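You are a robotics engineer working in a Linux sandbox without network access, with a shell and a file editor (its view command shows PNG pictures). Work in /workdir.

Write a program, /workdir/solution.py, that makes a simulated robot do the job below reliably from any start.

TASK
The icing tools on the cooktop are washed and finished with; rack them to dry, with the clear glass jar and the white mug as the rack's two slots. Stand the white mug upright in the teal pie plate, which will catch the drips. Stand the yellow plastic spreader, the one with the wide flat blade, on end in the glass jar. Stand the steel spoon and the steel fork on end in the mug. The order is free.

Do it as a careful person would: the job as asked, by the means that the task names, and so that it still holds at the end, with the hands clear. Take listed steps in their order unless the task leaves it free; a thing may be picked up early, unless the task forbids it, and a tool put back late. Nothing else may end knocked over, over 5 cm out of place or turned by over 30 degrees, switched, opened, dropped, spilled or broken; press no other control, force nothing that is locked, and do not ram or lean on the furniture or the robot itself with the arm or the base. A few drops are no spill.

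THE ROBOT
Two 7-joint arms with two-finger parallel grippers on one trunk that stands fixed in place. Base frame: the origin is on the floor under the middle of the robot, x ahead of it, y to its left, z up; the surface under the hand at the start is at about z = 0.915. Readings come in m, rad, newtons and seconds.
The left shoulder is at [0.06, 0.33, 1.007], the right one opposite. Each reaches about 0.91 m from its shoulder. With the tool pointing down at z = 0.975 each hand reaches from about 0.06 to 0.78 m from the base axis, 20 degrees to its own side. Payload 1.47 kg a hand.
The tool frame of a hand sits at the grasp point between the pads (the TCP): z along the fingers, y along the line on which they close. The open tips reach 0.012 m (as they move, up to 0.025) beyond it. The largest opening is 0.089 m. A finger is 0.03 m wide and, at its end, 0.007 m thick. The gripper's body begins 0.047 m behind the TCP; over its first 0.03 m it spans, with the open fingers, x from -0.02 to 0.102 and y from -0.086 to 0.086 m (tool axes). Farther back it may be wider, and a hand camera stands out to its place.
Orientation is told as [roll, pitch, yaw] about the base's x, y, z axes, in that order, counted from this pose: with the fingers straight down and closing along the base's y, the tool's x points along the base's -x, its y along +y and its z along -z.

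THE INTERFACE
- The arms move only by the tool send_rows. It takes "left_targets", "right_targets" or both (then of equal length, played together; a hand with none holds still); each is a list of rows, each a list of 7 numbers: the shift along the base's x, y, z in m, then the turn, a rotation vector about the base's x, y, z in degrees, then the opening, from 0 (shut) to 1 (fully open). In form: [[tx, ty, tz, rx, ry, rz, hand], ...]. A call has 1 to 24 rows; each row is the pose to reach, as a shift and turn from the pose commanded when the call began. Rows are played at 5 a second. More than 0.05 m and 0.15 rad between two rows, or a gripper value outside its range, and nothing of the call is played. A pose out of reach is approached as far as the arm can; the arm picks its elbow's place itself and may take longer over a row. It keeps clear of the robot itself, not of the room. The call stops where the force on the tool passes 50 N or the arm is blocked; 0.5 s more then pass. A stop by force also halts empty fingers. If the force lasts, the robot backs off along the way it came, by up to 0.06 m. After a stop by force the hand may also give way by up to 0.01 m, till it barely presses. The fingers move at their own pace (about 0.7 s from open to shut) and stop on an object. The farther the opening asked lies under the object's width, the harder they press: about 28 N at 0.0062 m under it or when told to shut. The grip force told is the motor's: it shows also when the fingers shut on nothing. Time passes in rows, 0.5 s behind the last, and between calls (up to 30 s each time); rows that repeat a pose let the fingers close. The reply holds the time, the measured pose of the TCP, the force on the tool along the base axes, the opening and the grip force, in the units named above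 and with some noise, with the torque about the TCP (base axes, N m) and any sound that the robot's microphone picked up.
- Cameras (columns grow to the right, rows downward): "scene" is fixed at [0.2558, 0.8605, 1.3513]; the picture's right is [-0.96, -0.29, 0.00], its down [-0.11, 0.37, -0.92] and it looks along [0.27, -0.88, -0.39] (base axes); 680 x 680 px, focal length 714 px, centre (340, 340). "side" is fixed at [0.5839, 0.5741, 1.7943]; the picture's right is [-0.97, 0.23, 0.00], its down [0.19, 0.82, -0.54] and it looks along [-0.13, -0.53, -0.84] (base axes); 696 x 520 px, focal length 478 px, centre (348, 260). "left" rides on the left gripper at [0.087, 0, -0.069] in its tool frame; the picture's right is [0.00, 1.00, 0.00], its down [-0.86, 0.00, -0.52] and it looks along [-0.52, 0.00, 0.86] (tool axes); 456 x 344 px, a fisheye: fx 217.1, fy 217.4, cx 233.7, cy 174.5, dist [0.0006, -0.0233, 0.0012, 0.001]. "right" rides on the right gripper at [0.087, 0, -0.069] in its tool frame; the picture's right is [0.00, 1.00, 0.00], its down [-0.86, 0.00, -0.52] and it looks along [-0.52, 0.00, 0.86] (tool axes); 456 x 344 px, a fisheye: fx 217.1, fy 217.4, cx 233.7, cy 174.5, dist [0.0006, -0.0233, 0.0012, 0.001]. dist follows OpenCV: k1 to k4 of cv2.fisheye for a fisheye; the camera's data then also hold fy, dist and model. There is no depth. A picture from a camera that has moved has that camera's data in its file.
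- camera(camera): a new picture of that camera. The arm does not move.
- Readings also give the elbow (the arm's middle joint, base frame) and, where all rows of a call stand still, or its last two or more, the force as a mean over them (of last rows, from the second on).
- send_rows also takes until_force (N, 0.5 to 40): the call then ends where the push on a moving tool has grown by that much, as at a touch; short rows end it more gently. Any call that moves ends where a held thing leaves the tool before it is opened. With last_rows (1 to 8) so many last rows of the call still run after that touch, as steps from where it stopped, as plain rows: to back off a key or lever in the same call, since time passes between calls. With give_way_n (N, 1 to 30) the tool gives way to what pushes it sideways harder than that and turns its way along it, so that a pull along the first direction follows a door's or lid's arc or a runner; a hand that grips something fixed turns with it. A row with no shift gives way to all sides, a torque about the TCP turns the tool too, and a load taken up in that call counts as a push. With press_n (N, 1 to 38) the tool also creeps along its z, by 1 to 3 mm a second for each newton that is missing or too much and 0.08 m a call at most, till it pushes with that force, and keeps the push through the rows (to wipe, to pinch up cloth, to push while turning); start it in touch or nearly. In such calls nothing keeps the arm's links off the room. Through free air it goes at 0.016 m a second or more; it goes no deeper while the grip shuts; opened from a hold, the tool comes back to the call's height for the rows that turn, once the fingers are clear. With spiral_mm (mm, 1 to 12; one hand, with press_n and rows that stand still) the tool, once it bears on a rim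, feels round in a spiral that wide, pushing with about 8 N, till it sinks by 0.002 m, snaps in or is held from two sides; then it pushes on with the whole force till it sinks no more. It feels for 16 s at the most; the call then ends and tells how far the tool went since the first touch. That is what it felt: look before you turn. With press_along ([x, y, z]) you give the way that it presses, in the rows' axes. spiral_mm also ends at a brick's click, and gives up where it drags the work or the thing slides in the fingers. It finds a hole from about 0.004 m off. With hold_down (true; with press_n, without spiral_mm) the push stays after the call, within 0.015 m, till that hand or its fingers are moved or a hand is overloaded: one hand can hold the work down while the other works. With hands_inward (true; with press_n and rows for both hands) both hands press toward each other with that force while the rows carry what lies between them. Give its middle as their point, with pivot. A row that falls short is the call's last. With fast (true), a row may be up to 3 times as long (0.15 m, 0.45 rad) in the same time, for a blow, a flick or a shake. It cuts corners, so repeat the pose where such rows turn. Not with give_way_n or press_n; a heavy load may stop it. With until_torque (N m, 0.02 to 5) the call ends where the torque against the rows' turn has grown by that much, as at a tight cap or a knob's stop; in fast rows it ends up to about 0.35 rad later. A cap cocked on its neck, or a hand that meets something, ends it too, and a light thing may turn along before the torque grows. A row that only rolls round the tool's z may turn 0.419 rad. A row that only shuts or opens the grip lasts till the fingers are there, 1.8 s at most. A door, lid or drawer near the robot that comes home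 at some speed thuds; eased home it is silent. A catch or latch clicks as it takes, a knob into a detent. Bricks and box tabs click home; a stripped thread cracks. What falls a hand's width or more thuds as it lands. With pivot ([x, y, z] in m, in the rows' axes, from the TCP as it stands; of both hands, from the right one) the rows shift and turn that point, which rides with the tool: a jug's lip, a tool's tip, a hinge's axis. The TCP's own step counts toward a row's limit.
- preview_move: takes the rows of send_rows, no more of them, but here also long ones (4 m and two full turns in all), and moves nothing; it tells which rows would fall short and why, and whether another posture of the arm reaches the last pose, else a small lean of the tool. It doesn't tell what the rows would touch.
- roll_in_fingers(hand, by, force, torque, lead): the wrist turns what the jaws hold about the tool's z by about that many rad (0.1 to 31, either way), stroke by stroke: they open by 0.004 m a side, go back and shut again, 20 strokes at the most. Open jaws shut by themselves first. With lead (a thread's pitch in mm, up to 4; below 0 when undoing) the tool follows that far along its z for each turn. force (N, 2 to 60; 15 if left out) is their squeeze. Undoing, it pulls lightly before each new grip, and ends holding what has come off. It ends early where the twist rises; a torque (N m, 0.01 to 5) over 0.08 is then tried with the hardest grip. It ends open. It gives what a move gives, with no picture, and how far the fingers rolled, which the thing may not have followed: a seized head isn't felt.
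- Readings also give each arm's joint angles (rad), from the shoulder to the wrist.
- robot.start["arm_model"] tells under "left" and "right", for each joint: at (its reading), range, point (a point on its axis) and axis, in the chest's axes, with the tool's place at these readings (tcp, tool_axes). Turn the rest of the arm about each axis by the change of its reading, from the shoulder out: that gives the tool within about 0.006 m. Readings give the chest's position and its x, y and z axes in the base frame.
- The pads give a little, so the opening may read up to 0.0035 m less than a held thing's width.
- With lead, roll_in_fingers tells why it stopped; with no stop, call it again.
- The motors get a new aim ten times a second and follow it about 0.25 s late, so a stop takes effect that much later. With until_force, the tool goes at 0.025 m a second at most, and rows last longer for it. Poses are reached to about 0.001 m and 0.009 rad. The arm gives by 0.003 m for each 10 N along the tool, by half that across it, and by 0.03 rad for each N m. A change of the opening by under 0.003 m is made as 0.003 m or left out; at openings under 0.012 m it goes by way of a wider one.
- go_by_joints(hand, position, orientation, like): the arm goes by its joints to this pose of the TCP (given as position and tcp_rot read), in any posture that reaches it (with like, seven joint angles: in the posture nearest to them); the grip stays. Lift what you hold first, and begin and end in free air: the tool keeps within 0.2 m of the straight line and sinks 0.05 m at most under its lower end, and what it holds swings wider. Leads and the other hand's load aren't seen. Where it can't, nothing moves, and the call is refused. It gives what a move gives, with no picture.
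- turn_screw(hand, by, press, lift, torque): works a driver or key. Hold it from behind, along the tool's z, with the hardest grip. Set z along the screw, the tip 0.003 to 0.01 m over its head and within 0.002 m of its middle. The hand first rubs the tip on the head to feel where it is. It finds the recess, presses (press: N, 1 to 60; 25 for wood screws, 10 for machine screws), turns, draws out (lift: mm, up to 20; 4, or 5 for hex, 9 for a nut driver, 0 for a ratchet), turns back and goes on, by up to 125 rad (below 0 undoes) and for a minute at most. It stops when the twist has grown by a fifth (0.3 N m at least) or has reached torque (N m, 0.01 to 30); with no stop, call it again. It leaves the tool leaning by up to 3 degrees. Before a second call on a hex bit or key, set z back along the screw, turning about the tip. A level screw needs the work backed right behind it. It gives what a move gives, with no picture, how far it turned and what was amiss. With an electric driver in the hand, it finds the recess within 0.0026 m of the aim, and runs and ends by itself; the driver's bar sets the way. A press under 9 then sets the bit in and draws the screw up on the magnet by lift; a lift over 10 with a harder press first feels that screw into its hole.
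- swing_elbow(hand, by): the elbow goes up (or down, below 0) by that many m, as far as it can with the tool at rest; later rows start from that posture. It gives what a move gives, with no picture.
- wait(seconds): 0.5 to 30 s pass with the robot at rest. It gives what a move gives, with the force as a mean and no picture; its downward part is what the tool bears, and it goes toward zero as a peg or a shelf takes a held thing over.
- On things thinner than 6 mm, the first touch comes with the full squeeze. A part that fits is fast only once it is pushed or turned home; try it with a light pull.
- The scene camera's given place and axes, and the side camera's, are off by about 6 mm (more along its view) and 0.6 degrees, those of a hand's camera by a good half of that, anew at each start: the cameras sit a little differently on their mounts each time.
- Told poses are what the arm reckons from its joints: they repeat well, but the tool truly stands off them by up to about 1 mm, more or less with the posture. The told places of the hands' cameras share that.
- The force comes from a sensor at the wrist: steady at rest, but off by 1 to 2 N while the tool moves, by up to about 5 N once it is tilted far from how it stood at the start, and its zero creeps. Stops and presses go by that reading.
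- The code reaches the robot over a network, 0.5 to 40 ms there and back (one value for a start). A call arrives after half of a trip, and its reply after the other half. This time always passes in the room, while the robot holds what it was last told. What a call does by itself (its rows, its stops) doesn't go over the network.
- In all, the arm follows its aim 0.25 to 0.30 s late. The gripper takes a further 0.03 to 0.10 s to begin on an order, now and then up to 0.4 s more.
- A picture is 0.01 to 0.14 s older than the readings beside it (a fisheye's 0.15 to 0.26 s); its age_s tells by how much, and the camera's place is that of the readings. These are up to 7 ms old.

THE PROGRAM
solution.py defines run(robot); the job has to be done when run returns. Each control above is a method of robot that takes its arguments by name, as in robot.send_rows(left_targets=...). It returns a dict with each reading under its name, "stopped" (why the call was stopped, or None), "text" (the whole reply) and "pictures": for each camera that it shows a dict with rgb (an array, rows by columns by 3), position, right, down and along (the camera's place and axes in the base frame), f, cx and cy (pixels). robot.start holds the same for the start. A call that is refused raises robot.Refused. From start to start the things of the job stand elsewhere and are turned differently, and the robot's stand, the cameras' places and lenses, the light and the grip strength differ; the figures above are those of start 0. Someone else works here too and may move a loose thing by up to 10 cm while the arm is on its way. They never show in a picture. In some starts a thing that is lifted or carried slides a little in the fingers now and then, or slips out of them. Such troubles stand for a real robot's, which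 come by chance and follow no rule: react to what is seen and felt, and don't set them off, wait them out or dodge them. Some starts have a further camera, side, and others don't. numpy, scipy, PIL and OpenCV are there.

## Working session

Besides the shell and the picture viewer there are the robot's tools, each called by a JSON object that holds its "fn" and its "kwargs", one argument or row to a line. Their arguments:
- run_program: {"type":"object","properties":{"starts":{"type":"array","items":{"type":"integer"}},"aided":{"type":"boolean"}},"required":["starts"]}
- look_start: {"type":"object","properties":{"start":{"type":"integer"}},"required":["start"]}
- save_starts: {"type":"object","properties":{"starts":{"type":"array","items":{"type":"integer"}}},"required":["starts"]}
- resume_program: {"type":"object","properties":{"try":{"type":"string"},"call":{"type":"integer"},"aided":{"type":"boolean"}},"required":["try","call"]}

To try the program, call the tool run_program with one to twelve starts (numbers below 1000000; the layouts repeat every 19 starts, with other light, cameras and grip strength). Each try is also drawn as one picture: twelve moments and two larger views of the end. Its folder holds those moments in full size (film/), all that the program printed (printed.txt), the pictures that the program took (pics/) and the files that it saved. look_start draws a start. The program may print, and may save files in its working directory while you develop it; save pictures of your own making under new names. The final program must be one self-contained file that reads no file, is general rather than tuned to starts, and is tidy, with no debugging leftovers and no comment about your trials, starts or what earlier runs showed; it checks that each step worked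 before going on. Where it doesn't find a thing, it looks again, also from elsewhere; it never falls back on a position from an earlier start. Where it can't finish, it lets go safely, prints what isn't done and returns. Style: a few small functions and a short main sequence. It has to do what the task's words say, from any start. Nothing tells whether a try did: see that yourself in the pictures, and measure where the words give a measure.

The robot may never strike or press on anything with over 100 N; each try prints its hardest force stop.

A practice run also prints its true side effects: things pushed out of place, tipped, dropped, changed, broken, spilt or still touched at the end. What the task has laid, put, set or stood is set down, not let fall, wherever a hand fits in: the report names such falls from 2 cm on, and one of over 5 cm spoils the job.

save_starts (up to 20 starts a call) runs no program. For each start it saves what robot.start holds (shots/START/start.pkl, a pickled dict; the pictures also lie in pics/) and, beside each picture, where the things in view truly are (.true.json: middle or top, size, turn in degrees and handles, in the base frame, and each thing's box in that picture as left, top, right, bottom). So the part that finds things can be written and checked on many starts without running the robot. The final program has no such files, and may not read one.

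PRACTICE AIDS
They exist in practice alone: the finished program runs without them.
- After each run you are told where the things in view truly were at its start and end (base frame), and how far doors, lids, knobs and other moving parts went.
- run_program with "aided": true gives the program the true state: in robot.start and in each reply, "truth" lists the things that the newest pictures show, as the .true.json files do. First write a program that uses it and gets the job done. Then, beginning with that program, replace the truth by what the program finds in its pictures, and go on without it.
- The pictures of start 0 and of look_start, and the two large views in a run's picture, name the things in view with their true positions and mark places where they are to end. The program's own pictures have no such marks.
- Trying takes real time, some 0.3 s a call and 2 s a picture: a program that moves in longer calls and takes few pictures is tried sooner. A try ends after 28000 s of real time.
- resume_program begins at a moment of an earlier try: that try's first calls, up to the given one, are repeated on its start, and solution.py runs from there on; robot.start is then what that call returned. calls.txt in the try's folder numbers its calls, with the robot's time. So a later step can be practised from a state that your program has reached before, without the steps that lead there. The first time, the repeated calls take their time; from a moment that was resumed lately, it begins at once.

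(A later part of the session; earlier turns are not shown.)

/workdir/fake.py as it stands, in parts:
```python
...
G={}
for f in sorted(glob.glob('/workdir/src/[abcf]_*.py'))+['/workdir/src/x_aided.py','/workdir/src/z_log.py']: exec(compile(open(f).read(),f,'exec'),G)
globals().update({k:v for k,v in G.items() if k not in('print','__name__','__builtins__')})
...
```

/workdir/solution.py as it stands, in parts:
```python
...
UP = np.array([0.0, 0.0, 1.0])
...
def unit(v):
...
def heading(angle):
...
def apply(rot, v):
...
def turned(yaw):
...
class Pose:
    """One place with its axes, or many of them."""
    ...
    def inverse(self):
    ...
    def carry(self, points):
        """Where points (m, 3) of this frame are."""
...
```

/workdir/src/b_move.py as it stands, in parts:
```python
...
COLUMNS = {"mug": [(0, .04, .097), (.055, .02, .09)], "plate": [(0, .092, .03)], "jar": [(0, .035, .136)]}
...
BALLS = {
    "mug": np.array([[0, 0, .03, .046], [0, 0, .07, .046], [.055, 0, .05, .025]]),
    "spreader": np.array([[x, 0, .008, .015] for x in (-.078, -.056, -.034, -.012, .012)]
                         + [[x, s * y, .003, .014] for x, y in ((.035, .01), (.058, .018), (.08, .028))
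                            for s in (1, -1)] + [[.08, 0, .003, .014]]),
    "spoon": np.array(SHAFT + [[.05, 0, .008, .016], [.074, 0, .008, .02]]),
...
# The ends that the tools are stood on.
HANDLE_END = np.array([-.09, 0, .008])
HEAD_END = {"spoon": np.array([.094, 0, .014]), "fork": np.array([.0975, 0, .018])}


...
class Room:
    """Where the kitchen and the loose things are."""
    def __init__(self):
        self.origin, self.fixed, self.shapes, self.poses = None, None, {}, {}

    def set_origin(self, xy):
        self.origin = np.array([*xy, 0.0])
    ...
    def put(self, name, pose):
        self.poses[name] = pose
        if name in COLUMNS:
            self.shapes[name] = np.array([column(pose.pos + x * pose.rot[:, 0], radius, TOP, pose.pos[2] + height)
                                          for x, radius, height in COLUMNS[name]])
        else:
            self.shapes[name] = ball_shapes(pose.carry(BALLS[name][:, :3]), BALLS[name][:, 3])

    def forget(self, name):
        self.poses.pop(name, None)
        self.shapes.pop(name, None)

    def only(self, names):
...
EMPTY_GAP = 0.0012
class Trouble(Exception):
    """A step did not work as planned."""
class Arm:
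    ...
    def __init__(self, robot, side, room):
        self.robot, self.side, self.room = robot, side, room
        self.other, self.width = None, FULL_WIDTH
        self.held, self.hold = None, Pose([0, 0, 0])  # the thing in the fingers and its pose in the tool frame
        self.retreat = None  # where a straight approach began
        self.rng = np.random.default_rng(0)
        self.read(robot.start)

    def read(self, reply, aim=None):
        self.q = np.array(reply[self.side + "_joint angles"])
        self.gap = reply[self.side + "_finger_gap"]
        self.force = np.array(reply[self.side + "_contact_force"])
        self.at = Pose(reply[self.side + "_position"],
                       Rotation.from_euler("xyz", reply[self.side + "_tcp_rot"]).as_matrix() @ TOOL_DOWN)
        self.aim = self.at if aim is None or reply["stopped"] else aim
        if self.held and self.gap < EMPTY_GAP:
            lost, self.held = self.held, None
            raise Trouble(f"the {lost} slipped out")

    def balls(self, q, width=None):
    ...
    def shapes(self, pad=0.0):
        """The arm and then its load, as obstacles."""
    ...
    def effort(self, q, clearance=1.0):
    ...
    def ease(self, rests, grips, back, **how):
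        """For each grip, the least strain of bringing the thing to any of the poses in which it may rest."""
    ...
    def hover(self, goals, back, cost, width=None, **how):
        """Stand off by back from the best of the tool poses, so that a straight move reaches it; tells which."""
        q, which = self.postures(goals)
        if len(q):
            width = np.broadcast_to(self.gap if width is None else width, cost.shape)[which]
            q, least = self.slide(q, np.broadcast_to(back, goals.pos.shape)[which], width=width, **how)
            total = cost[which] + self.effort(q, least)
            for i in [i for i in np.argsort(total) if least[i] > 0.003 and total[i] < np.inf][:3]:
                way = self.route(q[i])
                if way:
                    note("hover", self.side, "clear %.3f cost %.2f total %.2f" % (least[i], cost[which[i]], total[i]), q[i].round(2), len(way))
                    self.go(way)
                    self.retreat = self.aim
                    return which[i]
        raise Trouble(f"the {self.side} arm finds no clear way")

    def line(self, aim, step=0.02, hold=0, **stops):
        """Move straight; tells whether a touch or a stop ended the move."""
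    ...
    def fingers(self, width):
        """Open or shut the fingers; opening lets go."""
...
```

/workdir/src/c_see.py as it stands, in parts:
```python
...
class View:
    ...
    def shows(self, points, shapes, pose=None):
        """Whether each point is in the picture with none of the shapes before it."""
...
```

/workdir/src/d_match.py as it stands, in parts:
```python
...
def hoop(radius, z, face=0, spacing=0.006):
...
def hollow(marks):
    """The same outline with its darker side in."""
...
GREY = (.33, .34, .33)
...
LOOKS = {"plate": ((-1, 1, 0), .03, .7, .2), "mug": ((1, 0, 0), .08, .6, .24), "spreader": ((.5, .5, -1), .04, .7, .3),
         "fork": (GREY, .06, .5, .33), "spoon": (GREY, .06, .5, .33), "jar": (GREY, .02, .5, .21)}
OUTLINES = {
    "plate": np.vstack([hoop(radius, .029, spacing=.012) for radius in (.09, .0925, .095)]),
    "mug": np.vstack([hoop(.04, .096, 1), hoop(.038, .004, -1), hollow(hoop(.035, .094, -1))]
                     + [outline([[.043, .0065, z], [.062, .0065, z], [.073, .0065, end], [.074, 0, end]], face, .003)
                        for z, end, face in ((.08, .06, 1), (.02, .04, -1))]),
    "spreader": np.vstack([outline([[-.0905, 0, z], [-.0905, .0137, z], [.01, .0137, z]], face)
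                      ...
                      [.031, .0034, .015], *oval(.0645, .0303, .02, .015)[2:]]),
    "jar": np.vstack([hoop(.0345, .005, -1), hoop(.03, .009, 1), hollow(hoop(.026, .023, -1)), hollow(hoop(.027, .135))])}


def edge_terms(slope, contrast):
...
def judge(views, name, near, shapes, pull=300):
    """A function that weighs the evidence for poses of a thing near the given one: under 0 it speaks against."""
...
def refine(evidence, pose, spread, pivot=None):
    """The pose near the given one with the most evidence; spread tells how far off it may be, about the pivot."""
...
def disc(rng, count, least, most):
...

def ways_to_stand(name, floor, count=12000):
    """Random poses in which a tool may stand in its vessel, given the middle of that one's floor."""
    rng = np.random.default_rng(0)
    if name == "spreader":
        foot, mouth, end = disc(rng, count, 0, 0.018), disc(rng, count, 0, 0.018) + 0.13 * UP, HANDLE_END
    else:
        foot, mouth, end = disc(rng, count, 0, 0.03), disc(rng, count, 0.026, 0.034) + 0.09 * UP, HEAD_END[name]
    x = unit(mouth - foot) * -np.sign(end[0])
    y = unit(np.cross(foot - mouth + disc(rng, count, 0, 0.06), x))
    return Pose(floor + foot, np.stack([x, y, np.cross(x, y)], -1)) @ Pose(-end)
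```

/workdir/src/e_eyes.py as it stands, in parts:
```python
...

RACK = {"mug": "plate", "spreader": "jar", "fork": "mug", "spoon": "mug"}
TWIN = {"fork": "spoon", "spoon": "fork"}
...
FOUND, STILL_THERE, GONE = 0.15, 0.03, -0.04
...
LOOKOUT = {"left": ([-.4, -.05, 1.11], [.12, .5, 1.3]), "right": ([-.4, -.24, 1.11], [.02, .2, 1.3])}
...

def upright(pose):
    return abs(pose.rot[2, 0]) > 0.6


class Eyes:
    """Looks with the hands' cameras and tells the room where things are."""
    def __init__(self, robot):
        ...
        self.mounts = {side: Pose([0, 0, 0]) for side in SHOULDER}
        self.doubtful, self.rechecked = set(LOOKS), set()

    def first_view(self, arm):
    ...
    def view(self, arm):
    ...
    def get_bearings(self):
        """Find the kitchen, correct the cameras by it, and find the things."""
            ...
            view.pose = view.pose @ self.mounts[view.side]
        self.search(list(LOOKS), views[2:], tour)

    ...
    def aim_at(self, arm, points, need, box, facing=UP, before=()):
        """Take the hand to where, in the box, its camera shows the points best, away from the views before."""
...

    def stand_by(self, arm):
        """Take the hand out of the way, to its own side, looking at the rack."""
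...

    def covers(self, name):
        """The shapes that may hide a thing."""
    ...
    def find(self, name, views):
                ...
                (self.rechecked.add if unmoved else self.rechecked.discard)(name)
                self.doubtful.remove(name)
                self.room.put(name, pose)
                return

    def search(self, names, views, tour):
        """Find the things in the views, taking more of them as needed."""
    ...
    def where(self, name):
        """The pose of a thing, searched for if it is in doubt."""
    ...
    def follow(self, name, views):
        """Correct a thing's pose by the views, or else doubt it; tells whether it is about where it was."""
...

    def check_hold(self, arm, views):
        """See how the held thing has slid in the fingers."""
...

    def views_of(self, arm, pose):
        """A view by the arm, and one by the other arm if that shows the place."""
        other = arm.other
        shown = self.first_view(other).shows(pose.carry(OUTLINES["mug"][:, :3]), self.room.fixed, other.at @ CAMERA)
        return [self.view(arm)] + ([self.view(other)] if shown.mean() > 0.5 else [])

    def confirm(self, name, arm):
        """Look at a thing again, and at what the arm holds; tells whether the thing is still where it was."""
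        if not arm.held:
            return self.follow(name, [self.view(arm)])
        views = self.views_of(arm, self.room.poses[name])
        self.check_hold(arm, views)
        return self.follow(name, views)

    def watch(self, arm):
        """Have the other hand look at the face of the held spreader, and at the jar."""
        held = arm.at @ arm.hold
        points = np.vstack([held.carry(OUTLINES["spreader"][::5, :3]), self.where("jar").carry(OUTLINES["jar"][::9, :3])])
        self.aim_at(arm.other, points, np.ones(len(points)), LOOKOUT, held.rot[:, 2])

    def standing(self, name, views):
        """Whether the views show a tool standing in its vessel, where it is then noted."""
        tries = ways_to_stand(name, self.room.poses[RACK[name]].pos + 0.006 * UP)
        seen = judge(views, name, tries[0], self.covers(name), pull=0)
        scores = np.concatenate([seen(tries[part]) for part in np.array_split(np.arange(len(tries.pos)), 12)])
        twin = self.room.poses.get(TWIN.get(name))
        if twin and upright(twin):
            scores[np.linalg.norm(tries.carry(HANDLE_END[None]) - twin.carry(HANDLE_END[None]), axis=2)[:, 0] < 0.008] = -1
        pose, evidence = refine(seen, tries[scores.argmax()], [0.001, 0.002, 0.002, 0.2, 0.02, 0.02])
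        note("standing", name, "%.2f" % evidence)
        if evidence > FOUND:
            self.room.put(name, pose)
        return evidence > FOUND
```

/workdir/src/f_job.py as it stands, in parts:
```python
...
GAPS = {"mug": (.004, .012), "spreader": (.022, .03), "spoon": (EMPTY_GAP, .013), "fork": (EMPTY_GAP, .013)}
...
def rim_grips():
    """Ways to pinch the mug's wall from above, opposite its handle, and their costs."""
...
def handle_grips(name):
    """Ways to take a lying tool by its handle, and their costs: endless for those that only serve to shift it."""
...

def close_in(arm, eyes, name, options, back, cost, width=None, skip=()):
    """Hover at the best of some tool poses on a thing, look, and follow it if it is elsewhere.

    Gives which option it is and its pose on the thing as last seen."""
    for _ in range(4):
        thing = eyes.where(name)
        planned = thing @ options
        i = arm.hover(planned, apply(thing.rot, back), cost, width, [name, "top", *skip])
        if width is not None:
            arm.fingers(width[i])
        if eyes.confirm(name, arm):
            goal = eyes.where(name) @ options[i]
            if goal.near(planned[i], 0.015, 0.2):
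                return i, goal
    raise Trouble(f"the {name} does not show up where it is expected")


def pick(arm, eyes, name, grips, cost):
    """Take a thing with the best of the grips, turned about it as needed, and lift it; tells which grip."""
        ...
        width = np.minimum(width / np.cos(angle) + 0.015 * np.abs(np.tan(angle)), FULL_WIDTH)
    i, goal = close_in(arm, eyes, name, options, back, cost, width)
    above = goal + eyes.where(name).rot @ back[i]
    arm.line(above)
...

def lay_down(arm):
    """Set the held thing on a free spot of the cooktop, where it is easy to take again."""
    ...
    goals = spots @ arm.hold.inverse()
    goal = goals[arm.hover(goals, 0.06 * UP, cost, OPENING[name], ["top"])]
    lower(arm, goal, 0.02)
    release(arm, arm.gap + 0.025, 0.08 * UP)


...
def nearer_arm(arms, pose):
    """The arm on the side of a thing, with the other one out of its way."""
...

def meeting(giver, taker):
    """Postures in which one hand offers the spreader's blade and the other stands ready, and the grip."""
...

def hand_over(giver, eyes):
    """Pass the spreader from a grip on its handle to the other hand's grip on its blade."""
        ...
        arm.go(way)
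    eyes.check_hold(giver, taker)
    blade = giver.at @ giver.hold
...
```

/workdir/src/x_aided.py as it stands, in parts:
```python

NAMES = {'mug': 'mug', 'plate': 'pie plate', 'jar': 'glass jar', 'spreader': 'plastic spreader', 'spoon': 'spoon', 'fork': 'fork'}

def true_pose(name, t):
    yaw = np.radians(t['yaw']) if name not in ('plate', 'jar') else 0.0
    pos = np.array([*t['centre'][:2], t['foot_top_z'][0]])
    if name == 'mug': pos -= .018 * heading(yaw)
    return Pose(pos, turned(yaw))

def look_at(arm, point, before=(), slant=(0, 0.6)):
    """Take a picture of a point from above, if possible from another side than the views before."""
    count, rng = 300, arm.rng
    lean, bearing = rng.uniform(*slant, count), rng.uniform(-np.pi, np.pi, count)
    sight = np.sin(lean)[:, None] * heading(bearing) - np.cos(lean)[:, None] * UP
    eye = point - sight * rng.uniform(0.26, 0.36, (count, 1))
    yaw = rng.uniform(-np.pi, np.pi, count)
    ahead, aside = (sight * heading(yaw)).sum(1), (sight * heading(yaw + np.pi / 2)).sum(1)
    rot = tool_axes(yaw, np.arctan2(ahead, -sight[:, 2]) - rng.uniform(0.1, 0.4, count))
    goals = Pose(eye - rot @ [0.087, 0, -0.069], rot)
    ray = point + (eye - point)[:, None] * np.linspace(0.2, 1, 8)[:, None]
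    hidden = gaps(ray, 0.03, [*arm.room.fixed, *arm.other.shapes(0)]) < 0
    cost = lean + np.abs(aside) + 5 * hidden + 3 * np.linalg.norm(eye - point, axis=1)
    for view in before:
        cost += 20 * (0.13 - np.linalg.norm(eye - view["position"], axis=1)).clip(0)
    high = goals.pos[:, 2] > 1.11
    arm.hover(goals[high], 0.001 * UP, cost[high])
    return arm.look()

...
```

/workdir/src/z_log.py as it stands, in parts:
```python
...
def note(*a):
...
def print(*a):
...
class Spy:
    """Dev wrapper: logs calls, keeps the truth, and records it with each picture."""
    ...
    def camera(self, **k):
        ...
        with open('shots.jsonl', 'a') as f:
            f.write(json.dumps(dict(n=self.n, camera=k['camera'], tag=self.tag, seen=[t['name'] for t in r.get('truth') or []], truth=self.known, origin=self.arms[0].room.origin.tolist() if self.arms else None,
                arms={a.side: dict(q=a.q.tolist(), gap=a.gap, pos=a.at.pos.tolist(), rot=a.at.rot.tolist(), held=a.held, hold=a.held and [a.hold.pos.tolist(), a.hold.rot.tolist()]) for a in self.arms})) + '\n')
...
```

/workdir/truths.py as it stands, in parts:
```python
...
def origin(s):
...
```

```bash
cd /workdir && python3 - <<'E'
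s=open('src/b_move.py').read()
s=s.replace('''HANDLE_END = np.array([-.09, 0, .008])
HEAD_END = {"spoon": np.array([.094, 0, .014]), "fork": np.array([.0975, 0, .018])}
''','''FOOT = {"spreader": np.array([-.09, 0, .008]), "spoon": np.array([.094, 0, .014]), "fork": np.array([.0975, 0, .018])}
''')
s=s.replace('''self.origin, self.fixed, self.shapes, self.poses = None, None, {}, {}
''','''self.origin, self.fixed, self.shapes, self.poses = None, None, {}, {}
        self.doubtful = {*COLUMNS, *BALLS}  # the things that have to be searched for
''')
s=s.replace('''        self.poses[name] = pose
        if name in COLUMNS:''','''        self.poses[name] = pose
        self.doubtful.discard(name)
        if name in COLUMNS:''')
s=s.replace('''        self.poses.pop(name, None)
        self.shapes.pop(name, None)
''','''        del self.poses[name], self.shapes[name]

    def lose(self, name, last_pose):
        self.poses[name] = last_pose
        self.doubtful.add(name)
''')
s=s.replace('''            lost, self.held = self.held, None
''','''            lost, self.held = self.held, None
            self.room.lose(lost, self.at @ self.hold)
''')
s=s.replace('''        self.rng = np.random.default_rng(0)
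        self.read''','''        self.rng, self.variety = np.random.default_rng(0), 0.0  # variety: how much chance has a say in a choice
        self.read''')
s=s.replace("total = cost[which] + self.effort(q, least)","total = cost[which] + self.effort(q, least) + self.variety * self.rng.random(len(cost))[which]")
open('src/b_move.py','w').write(s)

s=open('src/d_match.py').read()
s=s.replace('''"jar": (GREY, .02, .5, .21)}''','''"jar": (GREY, .02, .5, .21),
         "handle": (GREY, .04, .2, .3)}''')
s=s.replace('''hollow(hoop(.027, .135))])}
''','''hollow(hoop(.027, .135))])}
OUTLINES["handle"] = OUTLINES["fork"][OUTLINES["fork"][:, 0] < 0]
''')
a=s.index("def ways_to_stand(")
s=s[:a]+'''def ways_to_stand(name, floor, count=12000):
    """Random poses in which a tool may stand in its vessel, given the middle of that one's floor."""
    rng = np.random.default_rng(0)
    if name == "spreader":
        foot, mouth = disc(rng, count, 0, 0.018), disc(rng, count, 0, 0.018) + 0.13 * UP
    else:
        foot, mouth = disc(rng, count, 0, 0.03), disc(rng, count, 0.026, 0.034) + 0.09 * UP
    x = unit(foot - mouth) * np.sign(FOOT[name][0])
    y = unit(np.cross(foot - mouth + disc(rng, count, 0, 0.06), x))
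    return Pose(floor + foot, np.stack([x, y, np.cross(x, y)], -1)) @ Pose(-FOOT[name])
'''
open('src/d_match.py','w').write(s)

s=open('src/e_eyes.py').read()
s=s.replace("self.doubtful, self.rechecked = set(LOOKS), set()","self.rechecked = set()  # things that were doubted, but found where they had been")
s=s.replace("                self.doubtful.remove(name)\n","")
s=s.replace("self.doubtful","self.room.doubtful").replace("self.search(list(LOOKS), views[2:], tour)","self.search(THINGS, views[2:], tour)")
s=s.replace('RACK = {','THINGS = ["mug", "plate", "spreader", "fork", "spoon", "jar"]\nRACK = {')
s=s.replace('''def upright(pose):
    return abs(pose.rot[2, 0]) > 0.6


''','')
a=s.index("    def check_hold(")
s=s[:a]+'''    def views_of(self, arm, pose):
        """A view by the arm, and one by the other arm if that shows the place."""
        other = arm.other
        shown = self.first_view(other).shows(pose.pos + OUTLINES["jar"][:, :3], self.room.fixed, other.at @ CAMERA)
        return [self.view(arm)] + ([self.view(other)] if shown.mean() > 0.5 else [])

    def confirm(self, name, arm):
        """Look at a thing again; tells whether it is about where it was."""
        return self.follow(name, self.views_of(arm, self.room.poses[name]) if arm.held else [self.view(arm)])

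    def check_hold(self, arm):
        """See with both cameras how the spreader has slid in the fingers; gives the views."""
        views, pose = [self.view(arm), self.view(arm.other)], arm.at @ arm.hold
        pose, evidence = refine(judge(views, "spreader", pose, self.covers("spreader")), pose,
                                [0.004, 0.001, 0.004, 0.01, 0.05, 0.01], arm.at)
        note("hold", arm.held, "%.2f" % evidence, ((arm.at.inverse() @ pose).pos - arm.hold.pos).round(3))
        if evidence > FOUND:
            arm.hold = arm.at.inverse() @ pose
        return views

    def watch(self, arm):
        """Have the other hand look at the face of the held spreader and at the jar; tells whether that has stayed."""
        held = arm.at @ arm.hold
        points = np.vstack([held.carry(OUTLINES["spreader"][::5, :3]), self.where("jar").carry(OUTLINES["jar"][::9, :3])])
        self.aim_at(arm.other, points, np.ones(len(points)), LOOKOUT, held.rot[:, 2])
        return self.follow("jar", self.check_hold(arm))

    def standing(self, name, views):
        """Whether the views show a thing standing in its vessel, about as it was left; it is then noted so."""
        vessel, left = self.room.poses[RACK[name]], self.room.poses[name]
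        if name == "mug":
            return (self.follow("plate", views) & self.follow("mug", views)
                    and np.linalg.norm(self.room.poses["mug"].pos - self.room.poses["plate"].pos) < 0.025)
        tries, tip = ways_to_stand(name, vessel.pos + 0.006 * UP), -FOOT[name][None]
        tries = tries[np.linalg.norm((tries.carry(tip) - left.carry(tip))[:, 0, :2], axis=1) < 0.06]
        if not len(tries.pos):
            return False
        seen = judge(views, name if name == "spreader" else "handle", tries[0], self.covers(name), pull=0)
        scores = np.concatenate([seen(tries[k:k + 1000]) for k in range(0, len(tries.pos), 1000)])
        pose, evidence = refine(seen, tries[scores.argmax()], [0.001, 0.002, 0.002, 0.2, 0.02, 0.02])
        note("standing", name, "%.2f" % evidence)
        if evidence > FOUND:
            self.room.put(name, pose)
        return evidence > FOUND

    def racked(self, name, views):
        """Whether a thing stands where it should, by the views or by further ones from elsewhere."""
        vessel, thing = self.room.poses.get(RACK[name]), self.room.poses.get(name)
        if not vessel or not thing or np.linalg.norm((thing.pos - vessel.pos)[:2]) > 0.06:
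            return False
        points = np.vstack([thing.carry(OUTLINES[name][::5, :3]), vessel.carry(OUTLINES[RACK[name]][::9, :3])])
        for arm in self.arms + self.arms:
            if self.standing(name, views):
                return True
            self.aim_at(arm, points, np.ones(len(points)), LOOKOUT, before=views)
            views.append(self.view(arm))
        self.room.doubtful.add(name)
        return self.standing(name, views)
'''
open('src/e_eyes.py','w').write(s)

s=open('src/f_job.py').read()
s=s.replace('''HANDLE_END = np.array([-.09, 0, .008])
HEAD_END = {"spoon": np.array([.094, 0, .014]), "fork": np.array([.0975, 0, .018])}
''','')
a=s.index("def close_in("); b=s.index("def pick(")
s=s[:a]+'''def close_in(arm, eyes, name, options, back, cost, width=None, skip=()):
    """Hover at the best of some tool poses on a thing, look, and follow it if it is elsewhere; tells at which."""
    for _ in range(4):
        thing = eyes.where(name)
        eyes.stand_by(arm.other)
        i = arm.hover(thing @ options, apply(thing.rot, back), cost, width, skip=[name, "top", *skip])
        if width is not None:
            arm.fingers(width[i])
        if eyes.watch(arm) if name == "jar" else eyes.confirm(name, arm):
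            return i
    raise Trouble(f"the {name} does not show up where it is expected")


'''+s[b:]
a=s.index("    i, goal = close_in(arm, eyes, name, options"); b=s.index("def lay_down(")
s=s[:a]+'''    i = close_in(arm, eyes, name, options, back, cost, width)
    goal = eyes.where(name) @ options[i]
    arm.retreat = goal + eyes.where(name).rot @ back[i]
    arm.line(arm.retreat)
    blocked = arm.line(goal, until_force=3.5) and arm.at.pos[2] > goal.pos[2] + 0.005
    if not eyes.confirm(name, arm):
        raise Trouble(f"the {name} is not between the fingers")
    if blocked:
        raise Trouble(f"the fingers met something on their way to the {name}")
    arm.fingers(0)
    if not GAPS[name][0] < arm.gap < GAPS[name][1]:
        raise Trouble(f"the fingers missed the {name}")
    arm.held, arm.hold = name, arm.at.inverse() @ goal @ (options[i] if name == "mug" else grips[which[i]]).inverse()
    arm.room.forget(name)
    arm.line(goal + 0.02 * UP)
    arm.line(arm.retreat)
    return which[i]


def lower(arm, goal, early):
    """Lower the held thing toward the goal; tells whether it came to bear on something no more than early above it."""
    touched = arm.line(goal + 0.015 * unit(goal.pos - arm.aim.pos), until_force=4 if arm.held == "mug" else 2.5)
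    note("lower", arm.held, touched, "%.3f" % (arm.at.pos[2] - goal.pos[2]))
    return touched and arm.at.pos[2] < goal.pos[2] + early


def release(arm, width, back):
    name, pose = arm.held, arm.at @ arm.hold
    arm.fingers(width)
    arm.room.put(name, pose)
    arm.retreat = None
    arm.line(arm.aim + back)


'''+s[b:]
s=s.replace('''OPENING[name], ["top"])]
    lower(arm, goal, 0.02)
''','''OPENING[name], skip=["top"])]
    if not lower(arm, goal, 0.02):
        raise Trouble(f"the {name} does not come to rest on the cooktop")
''')
a=s.index("def stand_by("); b=s.index("def meeting(")
s=s[:a]+'''def nearer_arm(eyes, name):
    return eyes.arms[0 if eyes.where(name).pos[1] > eyes.room.origin[1] + 0.03 else 1]


def take_tool(eyes, name, rests=None):
    """Take a lying tool so that it can be stood up, first laying it nearer if it lies badly for that."""
    for _ in range(3):
        arm = nearer_arm(eyes, name)
        eyes.stand_by(arm.other)
        grips, cost = handle_grips(name)
        if rests is not None:
            cost[cost < 3] += arm.ease(rests, grips[cost < 3], 0.12 * UP, width=0.025, skip=["mug", "spoon", "fork"])
        fit = cost < 3
        if fit[pick(arm, eyes, name, grips, np.where(fit, cost, 3 + np.hypot(*grips.rot[:, :2, 2].T) + 5 * grips.pos[:, 0]))]:
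            return arm
        lay_down(arm)
    raise Trouble(f"there is no good grip on the {name}")


'''+s[b:]
a=s.index("    eyes.check_hold(giver, taker)")
s=s[:a]+'''    eyes.check_hold(giver)
    blade = giver.at @ giver.hold
    taker.retreat = blade @ grip + 0.06 * blade.rot[:, 0]
    taker.line(taker.retreat)
    if taker.line(blade @ grip, until_force=4):
        raise Trouble("the hands met something at the spreader's blade")
    taker.fingers(0)
    if not EMPTY_GAP < taker.gap < 0.008:
        raise Trouble("the fingers missed the spreader's blade")
    taker.held, taker.hold, taker.retreat = "spreader", grip.inverse(), None
    giver.fingers(0.06)
    giver.line(giver.aim + -0.09 * giver.aim.rot[:, 2])
    return taker


# ---------------------------------------------------------------- the job

ALL_ROUND = np.radians(np.arange(0, 360, 12))


def set_into(arm, eyes, vessel, rests, back, early, skip=(), cost=0 * ALL_ROUND):
    """Bring the held thing over a vessel and lower it into one of the poses in which it may rest there."""
    back = np.broadcast_to(back, rests.pos.shape)
    for _ in range(3):
        i = close_in(arm, eyes, vessel, rests @ arm.hold.inverse(), back, cost, skip=skip)
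        goal = eyes.where(vessel) @ rests[i] @ arm.hold.inverse()
        arm.retreat = goal + eyes.where(vessel).rot @ back[i]
        arm.line(arm.retreat)
        if lower(arm, goal, early) and eyes.confirm(vessel, arm):
            return
        arm.line(arm.retreat)
        arm.variety += 0.5
    raise Trouble(f"the {arm.held} does not go into the {vessel}")


def stand_mug(eyes, name):
    plate, arm = eyes.where("plate"), nearer_arm(eyes, name)
    eyes.stand_by(arm.other)
    rests = Pose(np.tile(0.004 * UP, (len(ALL_ROUND), 1)), turned(ALL_ROUND))
    grips, cost = rim_grips()
    cost += arm.ease(plate @ rests, grips, 0.1 * UP, width=0.04, skip=["plate", "mug"])
    pick(arm, eyes, name, grips, cost)
    set_into(arm, eyes, "plate", rests, 0.1 * UP, 0.012)
    release(arm, 0.04, 0.09 * UP)
    return arm


def stand_spreader(eyes, name):
    eyes.where("jar")
    arm = hand_over(take_tool(eyes, name), eyes)
    upright = turned(ALL_ROUND) @ Rotation.from_euler("y", -np.pi / 2).as_matrix()
    set_into(arm, eyes, "jar", Pose(0.004 * UP - upright @ FOOT[name], upright), 0.16 * UP, 0.02)
    release(arm, 0.03, 0.08 * UP)
    return arm


def stand_steel(eyes, name):
    """Stand a spoon or fork on its head in the mug, leaning away from the hand, and nested with any other one."""
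    mug, first = eyes.where("mug"), eyes.room.poses.get(TWIN[name])
    ahead, cost = 0.002, 0 * ALL_ROUND
    if first and first.rot[2, 0] < -0.5:
        toward_hand = unit(mug.rot.T @ (mug.pos - first.carry(-FOOT[name][None])[0]) * [1, 1, 0])
        ahead, cost = 0.02, 2 * (1 - heading(ALL_ROUND) @ toward_hand)
    head_down = turned(ALL_ROUND) @ Rotation.from_euler("y", 78, degrees=True).as_matrix()
    rests = Pose(0.007 * UP + ahead * heading(ALL_ROUND) - head_down @ FOOT[name], head_down)
    back = 0.12 * UP + (0.01 - ahead) * 1.3 * heading(ALL_ROUND)
    arm = take_tool(eyes, name, mug @ rests)
    set_into(arm, eyes, "mug", rests, back, 0.03, ["plate", "spoon", "fork"], cost)
    release(arm, 0.025, 0.04 * UP - 0.07 * arm.aim.rot[:, 2])
    return arm


STEPS = {"mug": stand_mug, "spreader": stand_spreader, "fork": stand_steel, "spoon": stand_steel}


def free_hand(arm):
    """Back a hand off the way it came, and set down what it holds."""
    for _ in range(4):
        try:
            if not arm.held and arm.width < 0.03:
                arm.fingers(arm.gap + 0.03)
            if arm.retreat:
                arm.line(arm.retreat)
            if arm.held:
                lay_down(arm)
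            return
        except Trouble as trouble:
            print(f"While freeing the {arm.side} hand: {trouble}.")


def rack(eyes, name):
    """Stand one thing in its place and see that it does, trying again in other ways after a trouble."""
    for attempt in range(6):
        for arm in eyes.arms:
            arm.variety = 0.3 * attempt
        try:
            note("STEP", name)
            arm = STEPS[name](eyes, name)
            if eyes.racked(name, eyes.views_of(arm, eyes.where(RACK[name]))):
                return
        except Trouble as trouble:
            print(f"With the {name}: {trouble}.")
            for arm in sorted(eyes.arms, key=lambda arm: bool(arm.held)):
                free_hand(arm)
            if isinstance(trouble, Lost):
                return


def not_racked(eyes):
    """Take the hands clear and see which things do not stand where they should."""
    for arm in eyes.arms:
        eyes.stand_by(arm)
    views = [eyes.view(arm) for arm in eyes.arms]
    return [name for name in RACK if not eyes.racked(name, views)]


def run(robot):
    eyes, undone = Eyes(robot), list(RACK)
    try:
        eyes.get_bearings()
        for _ in range(2):
            for name in undone:
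                rack(eyes, name)
            undone = not_racked(eyes)
            if not undone:
                break
    except Trouble as trouble:
        print(f"Stopped: {trouble}.")
    for name in undone:
        print(f"Not done: the {name} is not seen standing in the {RACK[name]}.")
'''
open('src/f_job.py','w').write(s)

s=open('src/z_log.py').read()
s=s.replace("origin=self.arms[0].room.origin.tolist() if self.arms else None,","")
s+='''
NAMES = {'mug': 'mug', 'plate': 'pie plate', 'jar': 'glass jar', 'spreader': 'plastic spreader', 'spoon': 'spoon', 'fork': 'fork'}
def true_pose(name, t):
    yaw = np.radians(t['yaw']) if name not in ('plate', 'jar') else 0.0
    pos = np.array([*t['centre'][:2], t['foot_top_z'][0]])
    if name == 'mug': pos -= .018 * heading(yaw)
    return Pose(pos, turned(yaw))
_run, _init, _put = run, Eyes.__init__, Room.put
SPY = []
def init(self, robot):
    _init(self, robot); robot.arms = self.arms
def put(self, name, pose):
    _put(self, name, pose); t = SPY[-1].known.get(NAMES[name])
    if t and t['tilt'] < 20:
        T = true_pose(name, t); d = T.inverse() @ pose; e = [*(d.pos[:2] * 1000), np.degrees(np.arctan2(d.rot[1, 0], d.rot[0, 0]))]
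        if np.abs(e).max() > 4.5: note('      ERR', name, np.round(e))
Eyes.__init__, Room.put = init, put
def tagged(method, tag):
    f = getattr(Eyes, method)
    def g(self, *a, **k):
        SPY[-1].tag = tag + (' ' + a[0] if a and isinstance(a[0], str) else ''); return f(self, *a, **k)
    setattr(Eyes, method, g)
for m, t in (('get_bearings', 'survey'), ('where', 'search'), ('confirm', 'confirm'), ('check_hold', 'hold spreader'), ('racked', 'racked')): tagged(m, t)
def run(robot):
    SPY.append(Spy(robot)); _run(SPY[-1])
'''
open('src/z_log.py','w').write(s)
E
mv src/x_aided.py old/; cat > mk.sh <<'E'
#!/bin/bash
# ./mk.sh : with the log;  ./mk.sh final : without
cd /workdir
if [ "$1" = final ]; then cat src/[a-f]_*.py | grep -v '^ *note(' > solution.py; else cat src/[a-f]_*.py src/z_log.py > solution.py; fi
E
./mk.sh; python3 -m pyflakes solution.py 2>&1 | head; python3 -c "import solution"; wc -l solution.py
```

```text
python3.13: No module named pyflakes
1310 solution.py
```

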